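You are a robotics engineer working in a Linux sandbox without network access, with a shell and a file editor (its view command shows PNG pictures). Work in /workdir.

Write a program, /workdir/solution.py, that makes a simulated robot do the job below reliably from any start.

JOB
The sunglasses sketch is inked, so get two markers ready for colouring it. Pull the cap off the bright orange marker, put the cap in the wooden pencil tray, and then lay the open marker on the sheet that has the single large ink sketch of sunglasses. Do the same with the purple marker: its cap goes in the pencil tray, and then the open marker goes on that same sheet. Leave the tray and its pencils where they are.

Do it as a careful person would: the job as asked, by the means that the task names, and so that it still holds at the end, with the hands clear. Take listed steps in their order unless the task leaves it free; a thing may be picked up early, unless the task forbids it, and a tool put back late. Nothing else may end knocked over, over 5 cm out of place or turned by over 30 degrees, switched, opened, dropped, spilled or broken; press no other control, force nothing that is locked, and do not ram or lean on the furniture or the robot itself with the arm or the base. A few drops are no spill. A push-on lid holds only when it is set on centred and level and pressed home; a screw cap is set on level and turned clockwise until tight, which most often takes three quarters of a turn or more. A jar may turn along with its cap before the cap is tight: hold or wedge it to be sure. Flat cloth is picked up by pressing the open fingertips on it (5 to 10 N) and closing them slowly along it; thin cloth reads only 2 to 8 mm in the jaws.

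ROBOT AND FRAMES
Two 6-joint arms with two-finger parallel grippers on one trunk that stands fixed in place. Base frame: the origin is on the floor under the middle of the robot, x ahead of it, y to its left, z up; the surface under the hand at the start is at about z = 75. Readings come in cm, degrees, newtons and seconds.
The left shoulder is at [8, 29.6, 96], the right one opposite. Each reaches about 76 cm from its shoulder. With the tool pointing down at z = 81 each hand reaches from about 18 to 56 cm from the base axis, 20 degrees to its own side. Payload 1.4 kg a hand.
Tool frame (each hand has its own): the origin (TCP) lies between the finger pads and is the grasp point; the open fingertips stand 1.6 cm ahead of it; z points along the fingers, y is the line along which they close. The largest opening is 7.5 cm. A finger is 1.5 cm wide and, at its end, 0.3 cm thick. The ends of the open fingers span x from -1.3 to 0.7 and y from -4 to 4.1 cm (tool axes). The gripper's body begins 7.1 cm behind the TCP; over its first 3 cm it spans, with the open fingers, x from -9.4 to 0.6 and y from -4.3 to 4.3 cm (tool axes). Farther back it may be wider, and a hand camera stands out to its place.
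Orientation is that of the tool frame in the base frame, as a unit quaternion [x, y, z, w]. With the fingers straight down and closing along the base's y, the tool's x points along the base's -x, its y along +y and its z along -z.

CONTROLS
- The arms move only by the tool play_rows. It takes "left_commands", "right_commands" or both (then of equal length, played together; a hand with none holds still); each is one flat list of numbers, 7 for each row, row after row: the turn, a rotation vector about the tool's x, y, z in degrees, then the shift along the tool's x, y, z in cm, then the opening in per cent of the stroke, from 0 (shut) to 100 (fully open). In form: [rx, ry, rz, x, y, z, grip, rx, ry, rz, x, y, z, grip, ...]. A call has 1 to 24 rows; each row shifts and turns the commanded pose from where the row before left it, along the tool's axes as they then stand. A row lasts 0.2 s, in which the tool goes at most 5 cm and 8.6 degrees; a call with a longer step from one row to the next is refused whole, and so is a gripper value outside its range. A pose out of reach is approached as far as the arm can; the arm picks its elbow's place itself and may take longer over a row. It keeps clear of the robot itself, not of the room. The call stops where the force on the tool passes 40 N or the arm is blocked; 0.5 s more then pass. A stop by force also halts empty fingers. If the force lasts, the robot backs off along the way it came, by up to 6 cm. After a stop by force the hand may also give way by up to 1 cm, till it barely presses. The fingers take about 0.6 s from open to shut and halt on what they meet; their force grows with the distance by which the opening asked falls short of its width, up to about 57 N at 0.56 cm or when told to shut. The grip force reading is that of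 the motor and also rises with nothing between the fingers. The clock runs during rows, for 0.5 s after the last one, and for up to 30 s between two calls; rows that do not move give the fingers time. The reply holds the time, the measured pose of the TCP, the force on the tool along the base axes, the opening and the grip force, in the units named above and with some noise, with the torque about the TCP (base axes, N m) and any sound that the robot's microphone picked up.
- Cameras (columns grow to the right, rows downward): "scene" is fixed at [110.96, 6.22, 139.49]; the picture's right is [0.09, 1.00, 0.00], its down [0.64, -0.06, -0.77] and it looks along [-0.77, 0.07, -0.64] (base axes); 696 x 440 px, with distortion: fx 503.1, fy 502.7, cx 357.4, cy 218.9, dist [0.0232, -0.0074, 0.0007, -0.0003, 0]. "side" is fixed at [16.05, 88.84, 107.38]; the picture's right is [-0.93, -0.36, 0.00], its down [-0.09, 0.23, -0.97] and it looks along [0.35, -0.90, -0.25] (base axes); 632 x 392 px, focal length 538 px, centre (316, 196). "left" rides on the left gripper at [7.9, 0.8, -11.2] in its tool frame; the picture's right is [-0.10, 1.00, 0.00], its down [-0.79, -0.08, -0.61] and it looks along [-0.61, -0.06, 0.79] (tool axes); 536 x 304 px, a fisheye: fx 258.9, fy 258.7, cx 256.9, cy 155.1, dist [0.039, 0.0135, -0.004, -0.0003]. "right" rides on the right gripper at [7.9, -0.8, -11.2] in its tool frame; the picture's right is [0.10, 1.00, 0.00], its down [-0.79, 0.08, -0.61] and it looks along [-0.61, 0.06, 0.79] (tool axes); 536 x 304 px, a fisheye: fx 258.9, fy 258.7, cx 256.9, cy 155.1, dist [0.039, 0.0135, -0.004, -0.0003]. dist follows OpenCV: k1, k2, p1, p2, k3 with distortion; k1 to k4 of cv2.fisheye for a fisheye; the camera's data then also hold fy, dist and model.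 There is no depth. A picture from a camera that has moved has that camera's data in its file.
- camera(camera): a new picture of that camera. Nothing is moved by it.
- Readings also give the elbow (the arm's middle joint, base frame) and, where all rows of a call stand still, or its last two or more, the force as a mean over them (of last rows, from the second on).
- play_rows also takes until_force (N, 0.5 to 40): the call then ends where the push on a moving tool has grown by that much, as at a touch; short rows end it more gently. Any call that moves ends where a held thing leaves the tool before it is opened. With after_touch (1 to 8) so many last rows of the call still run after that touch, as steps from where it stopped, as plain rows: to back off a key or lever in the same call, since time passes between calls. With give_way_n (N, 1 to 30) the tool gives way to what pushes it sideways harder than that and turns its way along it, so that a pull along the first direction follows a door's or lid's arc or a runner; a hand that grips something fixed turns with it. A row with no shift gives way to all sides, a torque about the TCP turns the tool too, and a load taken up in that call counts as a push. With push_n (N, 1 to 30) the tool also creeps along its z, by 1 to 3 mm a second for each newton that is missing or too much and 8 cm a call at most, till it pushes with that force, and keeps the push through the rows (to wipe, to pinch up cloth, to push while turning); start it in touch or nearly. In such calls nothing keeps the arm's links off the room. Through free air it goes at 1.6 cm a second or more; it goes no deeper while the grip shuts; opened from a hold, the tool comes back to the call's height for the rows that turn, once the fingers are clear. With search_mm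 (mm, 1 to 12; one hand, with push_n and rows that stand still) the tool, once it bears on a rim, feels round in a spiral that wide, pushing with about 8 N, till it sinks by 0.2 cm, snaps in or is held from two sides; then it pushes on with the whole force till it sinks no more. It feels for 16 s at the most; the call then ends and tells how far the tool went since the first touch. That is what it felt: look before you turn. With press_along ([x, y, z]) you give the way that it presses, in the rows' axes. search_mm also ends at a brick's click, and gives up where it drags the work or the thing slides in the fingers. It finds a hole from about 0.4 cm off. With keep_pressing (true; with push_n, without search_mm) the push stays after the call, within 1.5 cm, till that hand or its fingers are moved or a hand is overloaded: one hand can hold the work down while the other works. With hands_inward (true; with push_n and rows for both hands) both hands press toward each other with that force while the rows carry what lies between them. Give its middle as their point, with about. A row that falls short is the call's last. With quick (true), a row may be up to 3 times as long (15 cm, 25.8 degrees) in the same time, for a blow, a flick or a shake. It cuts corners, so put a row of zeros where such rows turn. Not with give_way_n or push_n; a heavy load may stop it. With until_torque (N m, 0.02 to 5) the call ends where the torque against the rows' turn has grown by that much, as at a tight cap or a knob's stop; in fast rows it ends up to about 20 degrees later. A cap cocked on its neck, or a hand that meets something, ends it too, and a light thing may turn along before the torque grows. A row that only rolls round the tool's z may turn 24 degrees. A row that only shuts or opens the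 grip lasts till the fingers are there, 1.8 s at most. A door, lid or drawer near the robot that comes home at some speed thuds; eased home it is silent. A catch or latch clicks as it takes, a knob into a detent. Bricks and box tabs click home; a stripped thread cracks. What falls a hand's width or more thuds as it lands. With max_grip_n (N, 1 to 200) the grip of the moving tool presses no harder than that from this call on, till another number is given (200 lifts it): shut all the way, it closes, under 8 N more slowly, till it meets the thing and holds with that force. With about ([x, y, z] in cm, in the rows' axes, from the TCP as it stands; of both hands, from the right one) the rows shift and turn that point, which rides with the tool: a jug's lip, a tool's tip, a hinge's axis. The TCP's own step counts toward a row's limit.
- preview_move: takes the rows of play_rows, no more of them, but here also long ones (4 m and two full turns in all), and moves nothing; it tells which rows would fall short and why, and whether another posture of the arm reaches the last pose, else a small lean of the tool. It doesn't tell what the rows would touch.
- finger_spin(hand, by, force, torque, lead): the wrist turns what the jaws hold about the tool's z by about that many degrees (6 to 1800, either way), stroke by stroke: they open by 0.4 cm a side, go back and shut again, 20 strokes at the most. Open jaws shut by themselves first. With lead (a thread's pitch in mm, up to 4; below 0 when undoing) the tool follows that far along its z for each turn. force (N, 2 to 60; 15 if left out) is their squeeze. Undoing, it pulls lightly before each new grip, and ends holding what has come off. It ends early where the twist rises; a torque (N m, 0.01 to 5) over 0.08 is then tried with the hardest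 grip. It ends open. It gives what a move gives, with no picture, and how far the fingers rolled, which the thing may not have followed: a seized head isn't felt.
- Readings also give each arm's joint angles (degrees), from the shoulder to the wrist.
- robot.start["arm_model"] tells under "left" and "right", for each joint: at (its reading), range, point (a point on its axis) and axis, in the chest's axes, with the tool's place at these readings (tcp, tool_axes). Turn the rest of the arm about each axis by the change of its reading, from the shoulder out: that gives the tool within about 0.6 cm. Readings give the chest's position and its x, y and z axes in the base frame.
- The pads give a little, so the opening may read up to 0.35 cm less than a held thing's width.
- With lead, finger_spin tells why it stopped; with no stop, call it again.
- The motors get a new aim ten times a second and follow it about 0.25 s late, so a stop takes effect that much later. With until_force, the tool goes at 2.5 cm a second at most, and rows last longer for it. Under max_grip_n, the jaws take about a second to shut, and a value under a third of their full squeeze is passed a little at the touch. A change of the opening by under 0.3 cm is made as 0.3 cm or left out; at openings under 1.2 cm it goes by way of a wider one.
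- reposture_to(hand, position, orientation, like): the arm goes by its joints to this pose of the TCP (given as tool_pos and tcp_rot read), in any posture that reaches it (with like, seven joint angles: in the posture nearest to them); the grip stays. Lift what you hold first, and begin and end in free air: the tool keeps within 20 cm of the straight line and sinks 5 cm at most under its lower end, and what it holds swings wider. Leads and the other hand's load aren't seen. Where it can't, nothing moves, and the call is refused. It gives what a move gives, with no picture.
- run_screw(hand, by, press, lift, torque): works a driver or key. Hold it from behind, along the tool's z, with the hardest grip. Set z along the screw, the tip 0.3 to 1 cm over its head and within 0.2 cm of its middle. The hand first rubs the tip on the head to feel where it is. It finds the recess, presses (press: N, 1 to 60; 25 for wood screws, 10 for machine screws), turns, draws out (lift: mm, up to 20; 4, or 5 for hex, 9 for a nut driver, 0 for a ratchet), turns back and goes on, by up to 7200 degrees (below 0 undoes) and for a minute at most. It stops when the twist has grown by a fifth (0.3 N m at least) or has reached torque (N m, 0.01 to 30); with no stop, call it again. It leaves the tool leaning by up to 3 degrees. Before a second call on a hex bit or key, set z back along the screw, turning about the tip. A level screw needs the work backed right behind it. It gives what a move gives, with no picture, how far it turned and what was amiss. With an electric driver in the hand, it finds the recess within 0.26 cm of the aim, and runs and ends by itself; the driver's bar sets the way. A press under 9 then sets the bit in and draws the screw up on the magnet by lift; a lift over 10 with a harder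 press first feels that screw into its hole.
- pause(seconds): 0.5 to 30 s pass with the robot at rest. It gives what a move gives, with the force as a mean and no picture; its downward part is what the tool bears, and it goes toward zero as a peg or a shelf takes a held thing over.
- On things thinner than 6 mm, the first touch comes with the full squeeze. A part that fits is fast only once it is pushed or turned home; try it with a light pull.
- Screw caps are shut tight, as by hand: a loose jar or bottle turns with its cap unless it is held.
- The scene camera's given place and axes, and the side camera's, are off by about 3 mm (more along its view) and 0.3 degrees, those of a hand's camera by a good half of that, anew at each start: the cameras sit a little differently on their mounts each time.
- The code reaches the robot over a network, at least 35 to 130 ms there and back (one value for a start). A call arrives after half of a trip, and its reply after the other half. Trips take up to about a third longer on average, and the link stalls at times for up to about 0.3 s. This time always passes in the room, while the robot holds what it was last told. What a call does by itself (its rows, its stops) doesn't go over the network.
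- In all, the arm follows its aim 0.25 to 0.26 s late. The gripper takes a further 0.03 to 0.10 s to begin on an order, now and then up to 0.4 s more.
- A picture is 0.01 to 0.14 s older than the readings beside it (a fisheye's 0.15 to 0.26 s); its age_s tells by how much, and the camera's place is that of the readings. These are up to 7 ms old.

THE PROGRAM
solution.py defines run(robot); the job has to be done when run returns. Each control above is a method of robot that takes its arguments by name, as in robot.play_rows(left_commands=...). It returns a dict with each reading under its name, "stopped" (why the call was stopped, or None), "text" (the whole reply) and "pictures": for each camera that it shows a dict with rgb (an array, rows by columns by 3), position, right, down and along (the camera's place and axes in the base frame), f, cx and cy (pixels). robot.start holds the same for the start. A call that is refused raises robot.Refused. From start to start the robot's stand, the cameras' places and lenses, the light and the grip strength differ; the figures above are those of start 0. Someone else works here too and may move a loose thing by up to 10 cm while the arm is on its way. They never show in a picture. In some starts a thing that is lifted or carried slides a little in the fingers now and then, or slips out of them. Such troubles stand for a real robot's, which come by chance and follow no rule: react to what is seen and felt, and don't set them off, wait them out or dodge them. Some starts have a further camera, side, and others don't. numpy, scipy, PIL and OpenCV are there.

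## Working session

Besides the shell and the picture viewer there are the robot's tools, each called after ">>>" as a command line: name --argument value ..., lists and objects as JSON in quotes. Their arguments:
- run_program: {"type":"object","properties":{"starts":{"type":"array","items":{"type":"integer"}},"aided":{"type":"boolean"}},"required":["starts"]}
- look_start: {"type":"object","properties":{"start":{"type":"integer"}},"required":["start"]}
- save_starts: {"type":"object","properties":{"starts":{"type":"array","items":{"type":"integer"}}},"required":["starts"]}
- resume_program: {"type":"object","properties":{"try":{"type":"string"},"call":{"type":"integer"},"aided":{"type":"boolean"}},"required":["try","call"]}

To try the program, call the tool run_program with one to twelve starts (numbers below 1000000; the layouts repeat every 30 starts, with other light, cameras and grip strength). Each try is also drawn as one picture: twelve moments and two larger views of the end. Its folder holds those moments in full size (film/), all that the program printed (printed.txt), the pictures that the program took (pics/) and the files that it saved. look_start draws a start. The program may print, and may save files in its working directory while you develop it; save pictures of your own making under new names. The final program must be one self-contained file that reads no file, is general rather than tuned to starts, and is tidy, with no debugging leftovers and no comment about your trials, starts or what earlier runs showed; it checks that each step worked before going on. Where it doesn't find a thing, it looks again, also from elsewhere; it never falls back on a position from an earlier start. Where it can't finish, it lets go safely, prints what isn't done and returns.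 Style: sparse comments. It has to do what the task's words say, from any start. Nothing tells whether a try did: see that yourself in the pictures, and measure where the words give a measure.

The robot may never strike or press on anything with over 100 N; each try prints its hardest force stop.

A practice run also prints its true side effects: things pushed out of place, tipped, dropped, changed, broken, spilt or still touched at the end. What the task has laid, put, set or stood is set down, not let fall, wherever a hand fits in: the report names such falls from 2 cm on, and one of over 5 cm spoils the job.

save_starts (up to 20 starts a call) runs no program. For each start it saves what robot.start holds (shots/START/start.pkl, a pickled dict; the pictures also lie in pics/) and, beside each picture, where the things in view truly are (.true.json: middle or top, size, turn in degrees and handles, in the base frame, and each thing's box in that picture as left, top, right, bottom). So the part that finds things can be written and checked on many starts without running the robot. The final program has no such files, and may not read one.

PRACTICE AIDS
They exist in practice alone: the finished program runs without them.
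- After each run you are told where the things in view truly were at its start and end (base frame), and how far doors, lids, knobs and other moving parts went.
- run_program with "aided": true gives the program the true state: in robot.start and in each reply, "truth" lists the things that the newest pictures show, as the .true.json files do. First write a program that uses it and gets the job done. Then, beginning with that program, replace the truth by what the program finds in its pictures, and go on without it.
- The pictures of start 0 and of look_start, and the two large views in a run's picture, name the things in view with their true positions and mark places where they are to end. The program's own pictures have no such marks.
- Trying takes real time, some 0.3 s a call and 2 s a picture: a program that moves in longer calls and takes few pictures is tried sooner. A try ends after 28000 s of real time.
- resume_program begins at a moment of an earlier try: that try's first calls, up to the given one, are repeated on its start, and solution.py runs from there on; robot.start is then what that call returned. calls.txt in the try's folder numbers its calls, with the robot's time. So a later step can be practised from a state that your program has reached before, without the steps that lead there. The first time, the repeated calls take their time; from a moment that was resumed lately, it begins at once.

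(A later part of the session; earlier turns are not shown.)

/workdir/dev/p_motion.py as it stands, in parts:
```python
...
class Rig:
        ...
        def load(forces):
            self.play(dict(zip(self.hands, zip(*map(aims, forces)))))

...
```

>>> run_program --starts '[13,14,15,16,17,18,19,20]'

```text
start 13: the program ran to its end; ended at 184 s after 174 calls; force stops 0; side effects: none; picture: runs/012_start13/film.png
truly, at the start (base frame, cm): carrot orange marker middle [46.5, 6.0, 75.8], turned -90.0 degrees; pencil tray top [43.0, -18.0, 75.4], turned -90.0 degrees; sunglasses sketch middle [43.0, 25.0, 75.0], its own corners [[25.6, 28.2, 75.0], [35.5, 9.0, 75.0], [60.4, 21.8, 75.0], [50.5, 41.0, 75.0]], 100% lying open; grape purple marker middle [32.5, -3.0, 75.8], turned -90.0 degrees; grape purple marker cap middle [26.1, -3.0, 75.8], turned -90.0 degrees; green HB pencil middle [43.1, -15.9, 75.7], turned 90.0 degrees; pencil tray middle [43.0, -18.0, 75.8], turned -90.0 degrees; red 2B pencil middle [42.9, -18.0, 75.7], turned 90.0 degrees; white 2H pencil middle [42.7, -20.1, 75.7], turned 90.0 degrees; carrot orange marker cap middle [52.9, 6.0, 75.8], turned -90.0 degrees; black felt pen cap middle [63.6, -31.2, 75.7], turned -120.0 degrees
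truly, at the end (base frame, cm): carrot orange marker middle [39.6, 28.4, 75.8], turned -61.0 degrees; pencil tray top [43.0, -18.0, 75.4], turned -90.0 degrees; sunglasses sketch middle [43.0, 25.0, 75.0], its own corners [[25.6, 28.2, 75.0], [35.5, 9.0, 75.0], [60.3, 21.8, 75.0], [50.4, 41.0, 75.0]], 100% lying open; grape purple marker middle [40.3, 27.0, 75.8], turned -61.0 degrees; white 2H pencil middle [42.7, -20.1, 75.7], turned 90.0 degrees; carrot orange marker cap middle [39.5, -16.9, 76.1], turned 87.0 degrees; red 2B pencil middle [42.9, -18.1, 75.7], turned 90.0 degrees; pencil tray middle [43.0, -18.0, 75.8], turned -90.0 degrees; grape purple marker cap middle [45.5, -17.0, 76.1], turned -133.0 degrees; green HB pencil middle [43.1, -15.8, 75.7], turned 90.0 degrees; eraser middle [58.0, -46.0, 75.6], turned -20.0 degrees; black felt pen cap middle [63.6, -31.2, 75.7], turned -120.0 degrees; caliper slide middle [57.7, -56.7, 75.3], slid to 0.0 (shut 0.0, open 15.0); blank sheet middle [63.4, 48.2, 75.0], its own corners [[60.4, 65.6, 75.0], [45.8, 49.7, 75.0], [66.3, 30.8, 75.0], [81.0, 46.7, 75.0]], 100% lying open; caliper middle [57.4, -63.4, 75.2], turned -90.0 degrees
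truly, parts that move: caliper slide slides from 0 (shut) to 150 (open) mm: 0 at the start, 0 to 0 on the way, 0 at the end; ruler roller turns from 0 (shut) to 360 (open) degrees: 0.1 at the start, 0.1 to 0.1 on the way, 0.1 at the end
Setback: the fingers missed the orange marker.
{'purple marker', 'orange cap', 'purple cap', 'orange marker'}
calls 174 time 184.0

start 14: the program ran to its end; ended at 158 s after 148 calls; force stops 0; side effects: none; picture: runs/012_start14/film.png
truly, at the start (base frame, cm): carrot orange marker middle [46.5, 11.0, 75.8], turned -90.0 degrees; pencil tray top [43.0, -13.0, 75.4], turned -90.0 degrees; sunglasses sketch middle [43.0, 30.0, 75.0], its own corners [[25.6, 33.2, 75.0], [35.5, 14.0, 75.0], [60.4, 26.8, 75.0], [50.5, 46.0, 75.0]], 100% lying open; grape purple marker middle [32.5, 2.0, 75.8], turned -90.0 degrees; white 2H pencil middle [42.7, -15.1, 75.7], turned 90.0 degrees; red 2B pencil middle [42.9, -13.0, 75.7], turned 90.0 degrees; pencil tray middle [43.0, -13.0, 75.8], turned -90.0 degrees; green HB pencil middle [43.1, -10.9, 75.7], turned 90.0 degrees; grape purple marker cap middle [26.1, 2.0, 75.8], turned -90.0 degrees; black felt pen cap middle [63.6, -26.2, 75.7], turned -120.0 degrees; carrot orange marker cap middle [52.9, 11.0, 75.8], turned -90.0 degrees; blank sheet middle [63.4, 53.2, 75.0], its own corners [[60.4, 70.6, 75.0], [45.8, 54.7, 75.0], [66.3, 35.8, 75.0], [81.0, 51.7, 75.0]], 100% lying open; eraser middle [58.0, -41.0, 75.6], turned -20.0 degrees; ruler roller middle [75.5, -15.8, 75.9], turned to 0.1 degrees (shut 0.0, open 360.0); rolling ruler middle [77.3, -14.8, 76.0], turned -61.0 degrees
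truly, at the end (base frame, cm): carrot orange marker middle [41.6, 33.0, 75.8], turned -62.0 degrees; pencil tray top [43.0, -13.0, 75.4], turned -90.0 degrees; sunglasses sketch middle [42.9, 30.0, 75.0], its own corners [[25.6, 33.1, 75.0], [35.5, 13.9, 75.0], [60.3, 26.8, 75.0], [50.3, 46.0, 75.0]], 100% lying open; grape purple marker middle [44.5, 27.5, 75.8], turned -64.0 degrees; grape purple marker cap middle [37.8, -14.1, 76.1], turned -179.0 degrees; white 2H pencil middle [42.7, -15.2, 75.7], turned 90.0 degrees; pencil tray middle [43.0, -13.0, 75.8], turned -90.0 degrees; red 2B pencil middle [42.9, -13.0, 75.7], turned 90.0 degrees; carrot orange marker cap middle [42.8, -11.8, 76.1], turned 88.0 degrees; green HB pencil middle [43.1, -10.8, 75.7], turned 90.0 degrees; eraser middle [58.0, -41.0, 75.6], turned -20.0 degrees; caliper slide middle [57.7, -51.7, 75.3], slid to 0.0 (shut 0.0, open 15.0); black felt pen cap middle [63.6, -26.2, 75.7], turned -120.0 degrees; caliper middle [57.4, -58.4, 75.2], turned -90.0 degrees; blank sheet middle [63.4, 53.2, 75.0], its own corners [[60.4, 70.6, 75.0], [45.8, 54.7, 75.0], [66.3, 35.8, 75.0], [81.0, 51.7, 75.0]], 100% lying open
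truly, parts that move: ruler roller turns from 0 (shut) to 360 (open) degrees: 0.1 at the start, 0.1 to 0.1 on the way, 0.1 at the end; caliper slide slides from 0 (shut) to 150 (open) mm: 0 at the start, 0 to 0 on the way, 0 at the end
{'orange cap', 'purple marker', 'orange marker', 'purple cap'}
calls 148 time 158.1

start 15: the program ran to its end; ended at 236 s after 208 calls; force stops 0; side effects: none; picture: runs/012_start15/film.png
truly, at the start (base frame, cm): carrot orange marker middle [46.5, 16.0, 75.8], turned -90.0 degrees; pencil tray top [43.0, -8.0, 75.4], turned -90.0 degrees; sunglasses sketch middle [43.0, 35.0, 75.0], its own corners [[25.6, 38.2, 75.0], [35.5, 19.0, 75.0], [60.4, 31.8, 75.0], [50.5, 51.0, 75.0]], 100% lying open; grape purple marker middle [32.5, 7.0, 75.8], turned -90.0 degrees; white 2H pencil middle [42.7, -10.1, 75.7], turned 90.0 degrees; red 2B pencil middle [42.9, -8.0, 75.7], turned 90.0 degrees; pencil tray middle [43.0, -8.0, 75.8], turned -90.0 degrees; green HB pencil middle [43.1, -5.9, 75.7], turned 90.0 degrees; grape purple marker cap middle [26.1, 7.0, 75.8], turned -90.0 degrees; black felt pen cap middle [63.6, -21.2, 75.7], turned -120.0 degrees; eraser middle [58.0, -36.0, 75.6], turned -20.0 degrees; carrot orange marker cap middle [52.9, 16.0, 75.8], turned -90.0 degrees; ruler roller middle [75.5, -10.8, 75.9], turned to 0.1 degrees (shut 0.0, open 360.0); caliper slide middle [57.7, -46.7, 75.3], slid to 0.0 (shut 0.0, open 15.0); rolling ruler middle [77.3, -9.8, 76.0], turned -61.0 degrees
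truly, at the end (base frame, cm): carrot orange marker middle [41.5, 37.6, 75.8], turned -61.0 degrees; pencil tray top [43.0, -8.1, 75.4], turned -90.0 degrees; sunglasses sketch middle [43.0, 35.0, 75.0], its own corners [[25.7, 38.2, 75.0], [35.5, 19.0, 75.0], [60.4, 31.8, 75.0], [50.5, 51.0, 75.0]], 100% lying open; grape purple marker middle [44.3, 32.0, 75.8], turned -62.0 degrees; carrot orange marker cap middle [39.5, -9.4, 76.1], turned 88.0 degrees; eraser middle [58.0, -36.0, 75.6], turned -20.0 degrees; white 2H pencil middle [42.7, -10.4, 75.7], turned 92.0 degrees; grape purple marker cap middle [38.5, -6.7, 76.1], turned 90.0 degrees; caliper slide middle [57.7, -46.7, 75.3], slid to 0.0 (shut 0.0, open 15.0); pencil tray middle [43.0, -8.1, 75.8], turned -90.0 degrees; red 2B pencil middle [42.8, -7.9, 75.7], turned 89.0 degrees; caliper middle [57.4, -53.4, 75.2], turned -90.0 degrees; green HB pencil middle [43.1, -5.7, 75.7], turned 89.0 degrees; black felt pen cap middle [63.6, -21.2, 75.7], turned -120.0 degrees; blank sheet middle [63.4, 58.2, 75.0], its own corners [[60.4, 75.6, 75.0], [45.8, 59.7, 75.0], [66.3, 40.8, 75.0], [81.0, 56.7, 75.0]], 100% lying open
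truly, parts that move: ruler roller turns from 0 (shut) to 360 (open) degrees: 0.1 at the start, 0.1 to 0.1 on the way, 0.1 at the end; caliper slide slides from 0 (shut) to 150 (open) mm: 0 at the start, 0 to 0 on the way, 0 at the end
Setback: the orange cap slipped out of the fingers.
Setback: the orange cap slipped out of the fingers.
Setback: the orange cap slipped out of the fingers.
{'purple marker', 'orange cap', 'orange marker', 'purple cap'}
calls 208 time 236.0

start 16: the program ran to its end; ended at 156 s after 138 calls; force stops 0; side effects: none; picture: runs/012_start16/film.png
truly, at the start (base frame, cm): carrot orange marker middle [46.5, 6.0, 75.8], turned -90.0 degrees; pencil tray top [43.0, -18.0, 75.4], turned -90.0 degrees; sunglasses sketch middle [43.0, 25.0, 75.0], its own corners [[25.6, 28.2, 75.0], [35.5, 9.0, 75.0], [60.4, 21.8, 75.0], [50.5, 41.0, 75.0]], 100% lying open; grape purple marker middle [32.5, -3.0, 75.8], turned -90.0 degrees; grape purple marker cap middle [26.1, -3.0, 75.8], turned -90.0 degrees; pencil tray middle [43.0, -18.0, 75.8], turned -90.0 degrees; red 2B pencil middle [42.9, -18.0, 75.7], turned 90.0 degrees; green HB pencil middle [43.1, -15.9, 75.7], turned 90.0 degrees; white 2H pencil middle [42.7, -20.1, 75.7], turned 90.0 degrees; blank sheet middle [63.4, 48.2, 75.0], its own corners [[60.4, 65.6, 75.0], [45.8, 49.7, 75.0], [66.3, 30.8, 75.0], [81.0, 46.7, 75.0]], 100% lying open; carrot orange marker cap middle [52.9, 6.0, 75.8], turned -90.0 degrees; black felt pen cap middle [63.6, -31.2, 75.7], turned -120.0 degrees
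truly, at the end (base frame, cm): carrot orange marker middle [40.6, 27.4, 75.8], turned -58.0 degrees; pencil tray top [43.0, -18.0, 75.4], turned -90.0 degrees; sunglasses sketch middle [43.0, 25.0, 75.0], its own corners [[25.6, 28.2, 75.0], [35.5, 9.0, 75.0], [60.4, 21.8, 75.0], [50.5, 41.0, 75.0]], 100% lying open; grape purple marker middle [43.5, 21.8, 75.8], turned -59.0 degrees; white 2H pencil middle [42.7, -20.1, 75.7], turned 90.0 degrees; carrot orange marker cap middle [39.5, -16.9, 76.1], turned 86.0 degrees; red 2B pencil middle [42.9, -18.1, 75.7], turned 90.0 degrees; pencil tray middle [43.0, -18.0, 75.8], turned -90.0 degrees; grape purple marker cap middle [45.0, -17.1, 76.1], turned -179.0 degrees; green HB pencil middle [43.1, -15.9, 75.7], turned 90.0 degrees; eraser middle [58.0, -46.0, 75.6], turned -20.0 degrees; black felt pen cap middle [63.6, -31.2, 75.7], turned -120.0 degrees; caliper slide middle [57.7, -56.7, 75.3], slid to 0.0 (shut 0.0, open 15.0); blank sheet middle [63.4, 48.2, 75.0], its own corners [[60.4, 65.6, 75.0], [45.8, 49.7, 75.0], [66.3, 30.8, 75.0], [81.0, 46.7, 75.0]], 100% lying open; caliper middle [57.4, -63.4, 75.2], turned -90.0 degrees
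truly, parts that move: caliper slide slides from 0 (shut) to 150 (open) mm: 0 at the start, 0 to 0 on the way, 0 at the end; ruler roller turns from 0 (shut) to 360 (open) degrees: 0.1 at the start, 0.1 to 0.1 on the way, 0.1 at the end
{'orange cap', 'orange marker', 'purple cap', 'purple marker'}
calls 138 time 155.9

start 17: the program ran to its end; ended at 156 s after 139 calls; force stops 0; side effects: none; picture: runs/012_start17/film.png
truly, at the start (base frame, cm): carrot orange marker middle [46.5, 11.0, 75.8], turned -90.0 degrees; pencil tray top [43.0, -13.0, 75.4], turned -90.0 degrees; sunglasses sketch middle [43.0, 30.0, 75.0], its own corners [[25.6, 33.2, 75.0], [35.5, 14.0, 75.0], [60.4, 26.8, 75.0], [50.5, 46.0, 75.0]], 100% lying open; grape purple marker middle [32.5, 2.0, 75.8], turned -90.0 degrees; pencil tray middle [43.0, -13.0, 75.8], turned -90.0 degrees; red 2B pencil middle [42.9, -13.0, 75.7], turned 90.0 degrees; green HB pencil middle [43.1, -10.9, 75.7], turned 90.0 degrees; white 2H pencil middle [42.7, -15.1, 75.7], turned 90.0 degrees; grape purple marker cap middle [26.1, 2.0, 75.8], turned -90.0 degrees; carrot orange marker cap middle [52.9, 11.0, 75.8], turned -90.0 degrees; black felt pen cap middle [63.6, -26.2, 75.7], turned -120.0 degrees
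truly, at the end (base frame, cm): carrot orange marker middle [41.5, 32.9, 75.8], turned -59.0 degrees; pencil tray top [43.0, -13.0, 75.4], turned -90.0 degrees; sunglasses sketch middle [43.0, 30.0, 75.0], its own corners [[25.6, 33.2, 75.0], [35.5, 14.0, 75.0], [60.3, 26.8, 75.0], [50.5, 46.0, 75.0]], 100% lying open; grape purple marker middle [43.9, 27.0, 75.8], turned -59.0 degrees; white 2H pencil middle [42.7, -15.2, 75.7], turned 89.0 degrees; carrot orange marker cap middle [39.9, -12.1, 76.1], turned 75.0 degrees; pencil tray middle [43.0, -13.0, 75.8], turned -90.0 degrees; grape purple marker cap middle [45.7, -14.2, 76.1], turned -180.0 degrees; red 2B pencil middle [42.9, -13.1, 75.7], turned 92.0 degrees; eraser middle [58.0, -41.0, 75.6], turned -20.0 degrees; green HB pencil middle [43.1, -10.8, 75.7], turned 89.0 degrees; caliper slide middle [57.7, -51.7, 75.3], slid to 0.0 (shut 0.0, open 15.0); caliper middle [57.4, -58.4, 75.2], turned -90.0 degrees; black felt pen cap middle [63.6, -26.2, 75.7], turned -120.0 degrees; blank sheet middle [63.4, 53.2, 75.0], its own corners [[60.4, 70.6, 75.0], [45.8, 54.7, 75.0], [66.3, 35.8, 75.0], [81.0, 51.7, 75.0]], 100% lying open
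truly, parts that move: caliper slide slides from 0 (shut) to 150 (open) mm: 0 at the start, 0 to 0 on the way, 0 at the end; ruler roller turns from 0 (shut) to 360 (open) degrees: 0.1 at the start, 0.1 to 0.1 on the way, 0.1 at the end
{'purple marker', 'orange marker', 'orange cap', 'purple cap'}
calls 139 time 155.8

start 18: the program ran to its end; ended at 183 s after 183 calls; force stops 0; side effects: none; picture: runs/012_start18/film.png
truly, at the start (base frame, cm): carrot orange marker middle [46.5, 6.0, 75.8], turned -90.0 degrees; pencil tray top [43.0, -18.0, 75.4], turned -90.0 degrees; sunglasses sketch middle [43.0, 25.0, 75.0], its own corners [[25.6, 28.2, 75.0], [35.5, 9.0, 75.0], [60.4, 21.8, 75.0], [50.5, 41.0, 75.0]], 100% lying open; grape purple marker middle [32.5, -3.0, 75.8], turned -90.0 degrees; white 2H pencil middle [42.7, -20.1, 75.7], turned 90.0 degrees; red 2B pencil middle [42.9, -18.0, 75.7], turned 90.0 degrees; pencil tray middle [43.0, -18.0, 75.8], turned -90.0 degrees; green HB pencil middle [43.1, -15.9, 75.7], turned 90.0 degrees; grape purple marker cap middle [26.1, -3.0, 75.8], turned -90.0 degrees; black felt pen cap middle [63.6, -31.2, 75.7], turned -120.0 degrees; carrot orange marker cap middle [52.9, 6.0, 75.8], turned -90.0 degrees; eraser middle [58.0, -46.0, 75.6], turned -20.0 degrees; blank sheet middle [63.4, 48.2, 75.0], its own corners [[60.4, 65.6, 75.0], [45.8, 49.7, 75.0], [66.3, 30.8, 75.0], [81.0, 46.7, 75.0]], 100% lying open
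truly, at the end (base frame, cm): carrot orange marker middle [40.8, 27.1, 75.8], turned -64.0 degrees; pencil tray top [43.0, -18.0, 75.4], turned -90.0 degrees; sunglasses sketch middle [43.0, 25.0, 75.0], its own corners [[25.6, 28.2, 75.0], [35.5, 9.0, 75.0], [60.4, 21.8, 75.0], [50.5, 41.0, 75.0]], 100% lying open; grape purple marker middle [42.5, 21.2, 75.8], turned 117.0 degrees; white 2H pencil middle [42.7, -20.1, 75.7], turned 90.0 degrees; carrot orange marker cap middle [39.5, -17.0, 76.1], turned -1.0 degrees; pencil tray middle [43.0, -18.0, 75.8], turned -90.0 degrees; red 2B pencil middle [42.9, -18.1, 75.7], turned 90.0 degrees; grape purple marker cap middle [45.3, -16.9, 76.1], turned 0.0 degrees; green HB pencil middle [43.1, -15.8, 75.7], turned 90.0 degrees; eraser middle [58.0, -46.0, 75.6], turned -20.0 degrees; black felt pen cap middle [63.6, -31.2, 75.7], turned -120.0 degrees; caliper slide middle [57.7, -56.7, 75.3], slid to 0.0 (shut 0.0, open 15.0); blank sheet middle [63.4, 48.2, 75.0], its own corners [[60.4, 65.6, 75.0], [45.8, 49.7, 75.0], [66.3, 30.8, 75.0], [81.0, 46.7, 75.0]], 100% lying open; caliper middle [57.4, -63.4, 75.2], turned -90.0 degrees
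truly, parts that move: caliper slide slides from 0 (shut) to 150 (open) mm: 0 at the start, 0 to 0 on the way, 0 at the end; ruler roller turns from 0 (shut) to 360 (open) degrees: 0.1 at the start, 0.1 to 0.1 on the way, 0.1 at the end
Setback: the purple marker slipped out of the fingers.
{'orange cap', 'purple marker', 'orange marker', 'purple cap'}
calls 183 time 183.5

start 19: the program ran to its end; ended at 157 s after 136 calls; force stops 0; side effects: none; picture: runs/012_start19/film.png
truly, at the start (base frame, cm): carrot orange marker middle [46.5, 11.0, 75.8], turned -90.0 degrees; pencil tray top [43.0, -13.0, 75.4], turned -90.0 degrees; sunglasses sketch middle [43.0, 30.0, 75.0], its own corners [[25.6, 33.2, 75.0], [35.5, 14.0, 75.0], [60.4, 26.8, 75.0], [50.5, 46.0, 75.0]], 100% lying open; grape purple marker middle [32.5, 2.0, 75.8], turned -90.0 degrees; white 2H pencil middle [42.7, -15.1, 75.7], turned 90.0 degrees; red 2B pencil middle [42.9, -13.0, 75.7], turned 90.0 degrees; pencil tray middle [43.0, -13.0, 75.8], turned -90.0 degrees; green HB pencil middle [43.1, -10.9, 75.7], turned 90.0 degrees; grape purple marker cap middle [26.1, 2.0, 75.8], turned -90.0 degrees; black felt pen cap middle [63.6, -26.2, 75.7], turned -120.0 degrees; eraser middle [58.0, -41.0, 75.6], turned -20.0 degrees; carrot orange marker cap middle [52.9, 11.0, 75.8], turned -90.0 degrees; ruler roller middle [75.5, -15.8, 75.9], turned to 0.1 degrees (shut 0.0, open 360.0); rolling ruler middle [77.3, -14.8, 76.0], turned -61.0 degrees; caliper slide middle [57.7, -51.7, 75.3], slid to 0.0 (shut 0.0, open 15.0); blank sheet middle [63.4, 53.2, 75.0], its own corners [[60.4, 70.6, 75.0], [45.8, 54.7, 75.0], [66.3, 35.8, 75.0], [81.0, 51.7, 75.0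]], 100% lying open
truly, at the end (base frame, cm): carrot orange marker middle [41.0, 32.4, 75.8], turned -62.0 degrees; pencil tray top [43.0, -13.0, 75.4], turned -90.0 degrees; sunglasses sketch middle [43.0, 30.0, 75.0], its own corners [[25.6, 33.1, 75.0], [35.6, 14.0, 75.0], [60.4, 26.8, 75.0], [50.5, 46.0, 75.0]], 100% lying open; grape purple marker middle [43.9, 26.5, 75.8], turned -62.0 degrees; white 2H pencil middle [42.7, -15.1, 75.7], turned 90.0 degrees; carrot orange marker cap middle [38.3, -12.2, 76.1], turned 87.0 degrees; red 2B pencil middle [42.8, -13.2, 75.7], turned 91.0 degrees; pencil tray middle [43.0, -13.0, 75.8], turned -90.0 degrees; grape purple marker cap middle [44.1, -12.0, 76.1], turned 92.0 degrees; eraser middle [58.0, -41.0, 75.6], turned -20.0 degrees; green HB pencil middle [43.1, -10.9, 75.7], turned 90.0 degrees; caliper slide middle [57.7, -51.7, 75.3], slid to 0.0 (shut 0.0, open 15.0); caliper middle [57.4, -58.4, 75.2], turned -90.0 degrees; black felt pen cap middle [63.6, -26.2, 75.7], turned -120.0 degrees; blank sheet middle [63.4, 53.2, 75.0], its own corners [[60.4, 70.6, 75.0], [45.8, 54.7, 75.0], [66.3, 35.8, 75.0], [81.0, 51.7, 75.0]], 100% lying open
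truly, parts that move: ruler roller turns from 0 (shut) to 360 (open) degrees: 0.1 at the start, 0.1 to 0.1 on the way, 0.1 at the end; caliper slide slides from 0 (shut) to 150 (open) mm: 0 at the start, 0 to 0 on the way, 0 at the end
{'purple cap', 'orange cap', 'purple marker', 'orange marker'}
calls 136 time 157.1

start 20: the program ran to its end; ended at 188 s after 188 calls; force stops 0; side effects: none; picture: runs/012_start20/film.png
truly, at the start (base frame, cm): carrot orange marker middle [46.5, 6.0, 75.8], turned -90.0 degrees; pencil tray top [43.0, -18.0, 75.4], turned -90.0 degrees; sunglasses sketch middle [43.0, 25.0, 75.0], its own corners [[25.6, 28.2, 75.0], [35.5, 9.0, 75.0], [60.4, 21.8, 75.0], [50.5, 41.0, 75.0]], 100% lying open; grape purple marker middle [32.5, -3.0, 75.8], turned -90.0 degrees; white 2H pencil middle [42.7, -20.1, 75.7], turned 90.0 degrees; pencil tray middle [43.0, -18.0, 75.8], turned -90.0 degrees; red 2B pencil middle [42.9, -18.0, 75.7], turned 90.0 degrees; green HB pencil middle [43.1, -15.9, 75.7], turned 90.0 degrees; carrot orange marker cap middle [52.9, 6.0, 75.8], turned -90.0 degrees; grape purple marker cap middle [26.1, -3.0, 75.8], turned -90.0 degrees; black felt pen cap middle [63.6, -31.2, 75.7], turned -120.0 degrees; eraser middle [58.0, -46.0, 75.6], turned -20.0 degrees
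truly, at the end (base frame, cm): carrot orange marker middle [41.8, 27.8, 75.8], turned -64.0 degrees; pencil tray top [43.0, -18.0, 75.4], turned -90.0 degrees; sunglasses sketch middle [43.1, 25.0, 75.0], its own corners [[25.7, 28.2, 75.0], [35.7, 9.0, 75.0], [60.4, 21.9, 75.0], [50.5, 41.1, 75.0]], 100% lying open; grape purple marker middle [44.4, 22.6, 75.8], turned -63.0 degrees; white 2H pencil middle [42.7, -20.1, 75.7], turned 90.0 degrees; carrot orange marker cap middle [40.3, -16.9, 76.1], turned -29.0 degrees; pencil tray middle [43.0, -18.0, 75.8], turned -90.0 degrees; red 2B pencil middle [42.9, -18.1, 75.7], turned 90.0 degrees; grape purple marker cap middle [46.3, -19.1, 76.1], turned -179.0 degrees; green HB pencil middle [43.1, -15.9, 75.7], turned 90.0 degrees; eraser middle [58.0, -46.0, 75.6], turned -20.0 degrees; black felt pen cap middle [63.6, -31.2, 75.7], turned -120.0 degrees; caliper slide middle [57.7, -56.7, 75.3], slid to 0.0 (shut 0.0, open 15.0); blank sheet middle [63.4, 48.2, 75.0], its own corners [[60.4, 65.6, 75.0], [45.8, 49.7, 75.0], [66.3, 30.8, 75.0], [81.0, 46.7, 75.0]], 100% lying open; caliper middle [57.4, -63.4, 75.2], turned -90.0 degrees
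truly, parts that move: caliper slide slides from 0 (shut) to 150 (open) mm: 0 at the start, 0 to 0 on the way, 0 at the end; ruler roller turns from 0 (shut) to 360 (open) degrees: 0.1 at the start, 0.1 to 0.1 on the way, 0.1 at the end
Setback: the orange marker slipped out of the fingers.
{'purple cap', 'orange cap', 'purple marker', 'orange marker'}
calls 188 time 188.2
```

```bash
cd /workdir; cat > dev/tr.sh <<'E'
#!/bin/sh
# tr.sh RUN FROM TO
awk -v a=$2 -v b=$3 '/^[0-9]/{n=$1} n>=a && n<=b' /workdir/runs/$1/trace.txt | grep -v "PREVIEW every" | sed -e 's/>settle//; s/>travel//; s/>sightings//; s/>look//; s/ 0.0 score/ s/; s/ 75.76\]/]/; s/  */ /g' | cut -c1-${4:-170}
E
chmod +x dev/tr.sh; for s in 13 15 18 20; do echo == $s; grep -B1 SETBACK runs/012_start$s/trace.txt | cut -c1-250; done; dev/tr.sh 012_start13 1 22
```

```text
== 13
17 15.7 take>close_on>lower L[45.77, 3.28, 77.63][1, 0, 15] w3.3 F[1, -1, 3]
SETBACK the fingers missed the orange marker
== 15
35 40.3 uncap>pull_apart>play L[30.95, 0.61, 82.26][11, -47, -21] w1.43 F[-1, 0, 1] R[52.26, -0.28, 84.3][14, 48, 23] w0.0 F[0, 0, 0] stopped: stopped in row 2 (right hand): the held thing left the tool; the commanded pose is now the measured one
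SETBACK the orange cap slipped out of the fingers
--
56 67.1 uncap>pull_apart>play L[33.62, 0.77, 81.16][8, -49, -13] w1.43 F[2, 0, 1] R[48.84, 0.18, 82.51][8, 49, 12] w0.0 F[1, 0, -2] stopped: stopped in row 2 (right hand): the held thing left the tool; the commanded pose is now the measured one
SETBACK the orange cap slipped out of the fingers
--
77 94.4 uncap>pull_apart>play L[29.5, 1.1, 82.65][14, -45, -27] w1.43 F[1, -1, 0] R[54.35, -0.83, 86.24][19, 46, 31] w0.0 F[-1, 0, 0] stopped: stopped in row 2 (right hand): the held thing left the tool; the commanded pose is now the measured one
SETBACK the orange cap slipped out of the fingers
== 18
93 97.5 take>close_on>rise>settle L[33.9, -4.24, 80.95][0, 0, 0] w0.0 F[1, 0, -1] stopped: stopped in row 3 (left hand): the held thing left the tool; the commanded pose is now the measured one
SETBACK the purple marker slipped out of the fingers
== 20
18 18.6 take>close_on>rise>settle L[44.39, 4.88, 80.83][0, 0, 0] w0.0 F[-1, 0, 0] stopped: stopped in row 3 (left hand): the held thing left the tool; the commanded pose is now the measured one
SETBACK the orange marker slipped out of the fingers
1 CAM scene take>survey
 tray [ 42.51 -17.77 76.5 ] 0.0 s 0.96
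 sheet [42.35 25.1 75. ] 27.8 s 0.96
 marker orange [45.42 6.33] -0.6 s 0.93
 marker purple [31.55 -3.1 ] -179.4 s 0.96
2 3.7 take>make_room>park R[30.15, -36.19, 92.28][0, 0, 0] w7.51 F[-2, 1, 2]
4 5.8 take>home_in L[41.34, 6.39, 84.05][-1, 0, 0] w7.51 F[-5, 2, 0]
5 CAM left take>home_in
 marker orange [48.32 3.13] 0.0 s 0.98
6 PREVIEW left hand would fall short: row 6 (row 6: joint 4 at its end (1 is at the shoulder); short by 1.2 cm and 0.0 degrees; another posture of the arm reach
8 7.4 take>home_in L[42.17, 3.16, 81.75][0, 0, 14] w7.51 F[7, -4, 0]
9 CAM left take>home_in
 marker orange [47.88 2.78] 0.0 s 0.98
10 8.8 take>home_in L[44.85, 2.35, 80.7][0, -1, 16] w7.51 F[-5, 3, 1]
11 9.9 take>home_in L[44.85, 2.84, 79.63][0, 0, 15] w7.51 F[-7, 4, 0]
12 CAM left take>home_in
 marker orange [47.95 3.38] 1.2 s 0.98
13 11.3 take>close_on>grip>play L[44.98, 2.86, 79.64][0, 0, 15] w3.33 F[-4, 3, 0]
14 12.7 take>close_on>lower L[45.73, 3.33, 77.71][1, 0, 15] w3.33 F[-2, 2, 1]
15 13.7 take>close_on>lower L[45.75, 3.29, 77.61][1, 0, 15] w3.3 F[-4, 2, 3]
16 14.7 take>close_on>lower L[45.8, 3.28, 77.6][1, 0, 15] w3.3 F[4, -4, 3]
17 15.7 take>close_on>lower L[45.77, 3.28, 77.63][1, 0, 15] w3.3 F[1, -1, 3]
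SETBACK the fingers missed the orange marker
18 CAM scene take>survey
 tray [ 42.51 -17.77 76.5 ] 0.0 s 0.96
 sheet [42.99 25.48 75. ] 27.8 s 0.78
 marker orange [ 43.83 -17.52 ] 176.9 s 0.71
 marker purple [31.67 -3.03] 179.4 s 0.96
19 PREVIEW left hand would fall short: row 3, 4, 5, 6, 12 (row 3: the arm can't take that pose from this posture; short by 3.2 cm and 2.0 degrees; no clear postu
20 PREVIEW left hand would fall short: row 3, 4, 5, 6 (row 3: the arm can't take that pose from this posture; short by 0.6 cm and 0.0 degrees; no clear posture r
21 PREVIEW left hand would fall short: row 5, 6 (row 5: the arm can't take that pose from this posture; short by 3.5 cm and 2.0 degrees; no clear posture reaches
22 PREVIEW left hand would fall short: row 2, 3, 4, 5, 6, 8, 10, 12 (row 2: the arm can't take that pose from this posture; short by 1.0 cm and 1.0 degrees; no c
```

```bash
cd /workdir && dev/tr.sh 012_start13 23 50 130; grep -n "lay" runs/012_start13/trace.txt | tail -14 | head -2 | cut -c1-60; dev/tr.sh 012_start13 158 174 140; cat > dev/sheet.py <<'E'
import sys,pickle,cv2,numpy as np,glob
ims=[]
for a in sys.argv[1:]:
    if '_' in a: run=a; continue
    f=glob.glob(f'/workdir/runs/{run}/s{int(a):03d}_*.pkl')[0]; c=f.split('_')[-1][:-4]
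    im=pickle.load(open(f,'rb'))[c]['rgb'][:,:,::-1].copy()
    im=cv2.resize(im,(600,340),interpolation=cv2.INTER_CUBIC); cv2.putText(im,run+' '+a,(5,15),0,.5,(0,255,255),1); ims.append(im)
if len(ims)%2: ims.append(ims[0]*0)
cv2.imwrite('/workdir/view/a.png',np.vstack([np.hstack(ims[i:i+2]) for i in range(0,len(ims),2)]))
E
python dev/sheet.py 012_start13 1 5 12 18
```

```text
23 18.9 take>park>rise L[45.43, 3.67, 81.37][1, 1, 14] w3.33 F[1, -1, -2]
24 20.1 take>park>rise L[45.83, 3.34, 82.79][1, 0, 15] w3.33 F[3, -2, -1]
25 23.5 take>park L[30.12, 36.0, 92.11][0, 0, 1] w7.51 F[4, -1, 1]
27 26.3 take>home_in R[42.61, -17.41, 83.61][-3, 0, 0] w7.51 F[-9, -3, 0]
28 CAM right take>home_in
 marker orange [ 39.85 -17.82 ] -7.2 s 0.52
29 28.9 take>park R[30.25, -35.61, 91.68][0, 0, 0] w7.51 F[3, 0, 0]
30 CAM scene take>survey
 tray [ 42.51 -17.77 76.5 ] 0.0 s 0.96
 sheet [42.38 25.19 75. ] 27.1 s 0.96
 marker orange [45.48 6.28] -0.6 s 0.93
 marker purple [31.55 -3.1 ] 180.0 s 0.96
32 33.0 take>home_in L[41.52, 6.37, 84.39][0, -1, 0] w7.51 F[-5, 4, 0]
33 CAM left take>home_in
 marker orange [48.38 2.87] -0.6 s 0.98
34 PREVIEW left hand would fall short: row 6 (row 6: joint 4 at its end (1 is at the shoulder); short by 1.3 cm and 0.0 degrees; a
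36 34.6 take>home_in L[42.1, 2.97, 81.89][-1, 0, 14] w7.51 F[4, -3, 0]
37 CAM left take>home_in
 marker orange [47.88 2.8 ] 0.6 s 0.98
38 36.0 take>home_in L[44.87, 2.53, 80.7][0, -1, 16] w7.51 F[-5, 3, 0]
39 37.0 take>home_in L[44.76, 2.68, 79.56][0, 0, 15] w7.51 F[-4, 1, 0]
40 CAM left take>home_in
 marker orange [47.88 3.4 ] 0.6 s 0.98
41 38.5 take>close_on>grip>play L[44.81, 2.72, 79.57][0, 0, 15] w2.58 F[-5, 3, 1]
42 39.9 take>close_on>lower L[45.62, 3.52, 77.55][1, 0, 15] w2.58 F[-5, 3, 1]
43 40.9 take>close_on>lower L[45.62, 3.48, 77.54][1, 0, 15] w2.58 F[1, -1, 3]
44 41.9 take>close_on>lower L[45.62, 3.46, 77.51][1, 1, 15] w2.58 F[1, -2, 5]
45 42.9 take>close_on>lower L[45.6, 3.45, 77.55][1, 1, 15] w2.58 F[1, 0, 3]
46 44.0 take>close_on>grip>play L[45.74, 3.34, 77.58][1, 0, 15] w1.46 F[2, -1, 1]
47 45.4 take>close_on>rise L[45.35, 3.6, 79.33][1, 1, 14] w1.46 F[0, -1, -2]
48 46.6 take>close_on>rise L[45.77, 3.32, 80.71][0, 0, 15] w1.46 F[1, -2, -2]
49 48.8 uncap L[37.63, 1.07, 81.74][-1, -50, 16] w1.46 F[2, -2, -3]
50 51.8 uncap>reach_for_cap R[45.62, -8.14, 87.36][1, 50, 1] w5.61 F[-5, 0, 0]
239:159 168.4 lay>travel>settle L[42.27, 28.54, 81.06][27, 0
240:160 CAM left lay>look
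159 168.4 lay L[42.27, 28.54, 81.06][27, 0, 0] w1.43 F[2, -1, 0]
160 CAM left lay
 sheet [48.75 25.49 75. ] 22.1 s 0.62
161 CAM scene lay>find>survey
 tray [ 42.6 -17.77 76.5 ] 0.0 s 0.84
 sheet [42.46 24.86 75. ] 28.9 s 0.8
 marker orange [39.23 28.2 ] 27.5 s 0.98
 marker orange [39.23 28.2 ] 27.5 s 0.98
 cap orange [ 38.9 -16.7 ] 0.0 s 0.71
 cap purple [ 45.15 -16.7 ] 0.0 s 0.94
162 171.5 lay>release>lower L[42.76, 28.36, 78.74][27, 0, 1] w1.43 F[0, -1, 1]
163 172.5 lay>release>lower L[42.37, 28.36, 78.29][27, 0, 0] w1.43 F[-3, 0, 1]
164 173.5 lay>release>lower L[42.39, 28.38, 78.07][27, 0, 0] w1.43 F[0, -1, 2]
165 174.5 lay>release>lower L[42.43, 28.38, 78.02][27, 0, 0] w1.43 F[-1, -1, 3]
166 175.5 lay>release>lower L[42.52, 28.42, 77.9][27, 0, 0] w1.43 F[0, -1, 4]
167 176.6 lay>release>lower L[42.39, 28.5, 77.94][27, 0, 0] w1.43 F[-3, -1, 3]
168 177.7 lay>release>grip>play L[42.38, 28.5, 77.91][27, 0, 0] w2.45 F[2, 0, 2]
169 179.3 lay>release>rise L[41.75, 28.52, 81.71][27, 0, -1] w2.45 F[0, 0, -2]
170 180.3 lay>release>rise L[42.45, 28.55, 82.77][27, 0, 0] w2.45 F[2, -1, -2]
172 182.0 lay>inspect L[36.92, 25.33, 86.19][1, 0, 0] w7.51 F[5, 0, -1]
173 CAM left lay>inspect
 sheet [44.96 22.76 75. ] 24.0 s 0.6
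 marker purple [42.38 26.23] -150.0 s 0.95
174 184.0 work>park L[30.37, 36.01, 92.12][0, 0, 0] w7.51 F[3, 0, 0]
```

View /workdir/view/a.png

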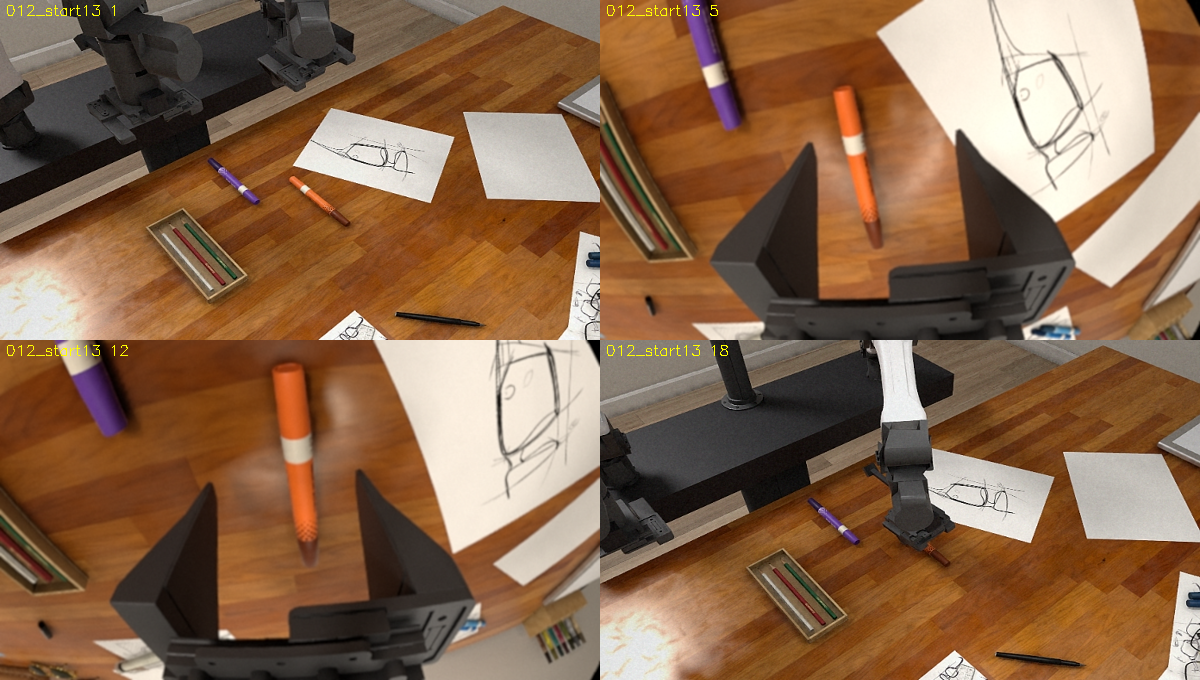

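```bash
cd /workdir && dev/tr.sh 012_start15 17 108 150 | grep -v "capped_end\|pull_apart.*w1.*w1\|part_hands\|park"; ls runs/012_start15/*right.pkl | tr '\n' ' ' | sed 's/runs.012_start15.//g'
```

```text
17 19.0 take>close_on>grip>play L[44.58, 16.34, 76.66][-1, 0, 0] w1.46 F[1, 0, 2]
18 20.4 take>close_on>rise L[43.8, 16.61, 79.46][-1, 1, -2] w1.46 F[-1, 0, -1]
19 21.6 take>close_on>rise L[44.61, 16.37, 80.7][-1, 0, 0] w1.43 F[0, 0, -3]
20 23.8 uncap L[38.26, 0.72, 81.29][0, -50, 2] w1.43 F[4, -2, -1]
21 24.8 uncap L[37.72, 0.57, 81.2][0, -50, 1] w1.43 F[2, 0, -1]
22 27.9 uncap>reach_for_cap R[45.85, -7.68, 87.46][2, 50, 2] w5.61 F[-3, -1, 1]
23 29.1 uncap>reach_for_cap R[45.97, -3.78, 84.39][1, 51, 0] w5.61 F[-4, -1, 2]
24 CAM right uncap>reach_for_cap
 fit_rod [39.79 0.96 80.4 ] 2.3 0.02 score 0.91
25 30.9 uncap>reach_for_cap R[46.26, -1.02, 82.38][2, 50, 2] w4.9 F[-2, -1, 1]
26 CAM right uncap>reach_for_cap
 fit_rod [39.63 1.09 80.53] 2.6 0.02 score 0.9
27 32.4 uncap>reach_for_cap R[46.13, 0.73, 81.25][5, 50, 4] w4.09 F[-6, -1, 1]
28 CAM right uncap>reach_for_cap
 fit_rod [39.53 1.07 80.73] 2.5 0.02 score 0.98
29 33.7 uncap>grip>play R[46.08, 0.79, 81.33][5, 50, 4] w1.4 F[-4, -1, 1]
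35 40.3 uncap>pull_apart>play L[30.95, 0.61, 82.26][11, -47, -21] w1.43 F[-1, 0, 1] R[52.26, -0.28, 84.3][14, 48, 23] w0.0 F[0, 0, 0] stopped: stopped
SETBACK the orange cap slipped out of the fingers
36 41.5 uncap>grip>play R[52.26, -0.32, 84.29][14, 48, 23] w4.12 F[-2, -1, -1]
40 50.4 uncap L[38.1, 0.4, 81.44][-2, -49, 2] w1.43 F[0, 0, 0]
41 51.4 uncap L[37.49, 0.59, 80.95][0, -50, 0] w1.43 F[-1, -1, 2]
42 54.6 uncap>reach_for_cap R[45.73, -7.86, 87.29][1, 50, 1] w5.61 F[-4, 0, 1]
43 55.8 uncap>reach_for_cap R[45.95, -3.99, 84.16][0, 51, 0] w5.61 F[-3, -1, 1]
44 CAM right uncap>reach_for_cap
 fit_rod [39.55 1.09 79.97] 1.2 0.02 score 0.91
45 57.5 uncap>reach_for_cap R[45.78, -0.87, 81.84][2, 50, 1] w4.9 F[-5, -2, 1]
46 CAM right uncap>reach_for_cap
 fit_rod [39.23 0.87 80.38] 2.3 0.02 score 0.91
47 58.8 uncap>reach_for_cap R[46.04, 0.7, 81.41][4, 50, 4] w4.09 F[0, 0, 2]
48 59.8 uncap>reach_for_cap R[45.59, 0.46, 80.83][4, 50, 3] w4.09 F[-3, -1, 1]
49 60.8 uncap>reach_for_cap R[45.56, 0.44, 80.84][4, 50, 3] w4.09 F[-2, -1, 1]
50 61.8 uncap>reach_for_cap R[45.5, 0.47, 80.85][3, 50, 2] w4.09 F[-3, -1, 1]
51 CAM right uncap>reach_for_cap
 fit_rod [39.2 0.96 80.47] 2.1 0.02 score 0.97
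52 62.9 uncap>reach_for_cap R[45.55, 0.51, 80.94][3, 50, 2] w4.09 F[2, 0, -1]
53 63.9 uncap>grip>play R[45.49, 0.62, 81.07][3, 50, 2] w1.4 F[-2, -1, 1]
56 67.1 uncap>pull_apart>play L[33.62, 0.77, 81.16][8, -49, -13] w1.43 F[2, 0, 1] R[48.84, 0.18, 82.51][8, 49, 12] w0.0 F[1, 0, -2] stopped: stopped i
SETBACK the orange cap slipped out of the fingers
57 68.3 uncap>grip>play R[48.69, 0.2, 82.44][8, 49, 12] w4.09 F[-1, 0, 0]
61 76.8 uncap L[37.89, 0.5, 81.19][-1, -50, 2] w1.43 F[-1, 0, 2]
62 80.0 uncap>reach_for_cap R[45.79, -7.63, 87.87][2, 50, 2] w5.58 F[-2, -1, 2]
63 81.2 uncap>reach_for_cap R[45.95, -4.11, 84.14][0, 50, 0] w5.58 F[-4, -2, 2]
64 CAM right uncap>reach_for_cap
 fit_rod [39.97 0.89 80.38] 2.3 0.04 score 0.86
65 82.9 uncap>reach_for_cap R[46.48, -0.99, 82.65][5, 50, 4] w4.87 F[-3, -2, 2]
66 CAM right uncap>reach_for_cap
 fit_rod [39.67 0.82 80.71] 3.0 0.05 score 0.92
67 84.3 uncap>reach_for_cap R[46.08, 0.48, 81.65][7, 50, 5] w4.09 F[-3, -2, 1]
68 CAM right uncap>reach_for_cap
 fit_rod [39.58 0.92 80.78] 2.8 0.05 score 0.97
69 85.6 uncap>grip>play R[46.21, 0.59, 81.73][7, 50, 5] w1.4 F[1, -1, 1]
77 94.4 uncap>pull_apart>play L[29.5, 1.1, 82.65][14, -45, -27] w1.43 F[1, -1, 0] R[54.35, -0.83, 86.24][19, 46, 31] w0.0 F[-1, 0, 0] stopped: stopped
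SETBACK the orange cap slipped out of the fingers
78 95.5 uncap>grip>play R[54.34, -0.81, 86.24][19, 46, 30] w4.19 F[-1, -1, -1]
82 104.6 uncap L[37.62, 0.41, 81.12][-2, -50, 2] w1.43 F[0, -2, 2]
83 107.6 uncap>reach_for_cap R[45.95, -7.73, 87.78][2, 50, 2] w5.67 F[-8, -1, 0]
84 108.8 uncap>reach_for_cap R[45.69, -4.36, 84.51][1, 50, 0] w5.67 F[-4, -1, 0]
85 CAM right uncap>reach_for_cap
 fit_rod [39.67 0.92 80.2 ] 1.7 0.06 score 0.91
86 110.6 uncap>reach_for_cap R[45.96, -0.97, 82.44][6, 50, 5] w4.87 F[-4, -2, 2]
87 CAM right uncap>reach_for_cap
 fit_rod [39.39 0.73 80.63] 2.5 0.06 score 0.94
88 111.9 uncap>reach_for_cap R[45.74, 0.24, 81.41][6, 50, 4] w4.19 F[-5, -2, 1]
89 CAM right uncap>reach_for_cap
 fit_rod [39.3 0.72 80.74] 2.6 0.06 score 0.98
90 113.3 uncap>grip>play R[45.81, 0.4, 81.57][6, 50, 4] w1.4 F[1, -1, 1]
102 CAM scene stow>find>survey
 tray [42.89 -7.99 76.5 ] -1.2 s 0.39
 sheet [42.56 34.82 75. ] 27.8 s 0.79
 marker purple [25.73 6.65] 161.0 s 0.26
104 129.2 stow R[40.07, -8.97, 80.96][-1, 0, 0] w1.4 F[-5, -3, 1]
105 CAM scene stow>survey
 tray [42.86 -7.92 76.5 ] -1.2 s 0.4
 sheet [42.57 34.86 75. ] 27.8 s 0.79
 marker purple [28.3 6.5 ] 173.4 s 0.27
106 CAM right stow
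 tray [43.52 -7.4 76.5 ] 0.9 s 0.42
107 131.4 stow R[40.06, -8.57, 80.14][0, 0, 0] w1.4 F[-2, -1, 2]
108 132.6 stow>release>lower R[40.29, -8.41, 79.02][1, 0, 0] w1.4 F[0, -1, 3]
s024_right.pkl s026_right.pkl s028_right.pkl s044_right.pkl s046_right.pkl s051_right.pkl s064_right.pkl s066_right.pkl s068_right.pkl s085_right.pkl s087_right.pkl s089_right.pkl s106_right.pkl s117_right.pkl s157_right.pkl s159_right.pkl s161_right.pkl s181_right.pkl s191_right.pkl 
```

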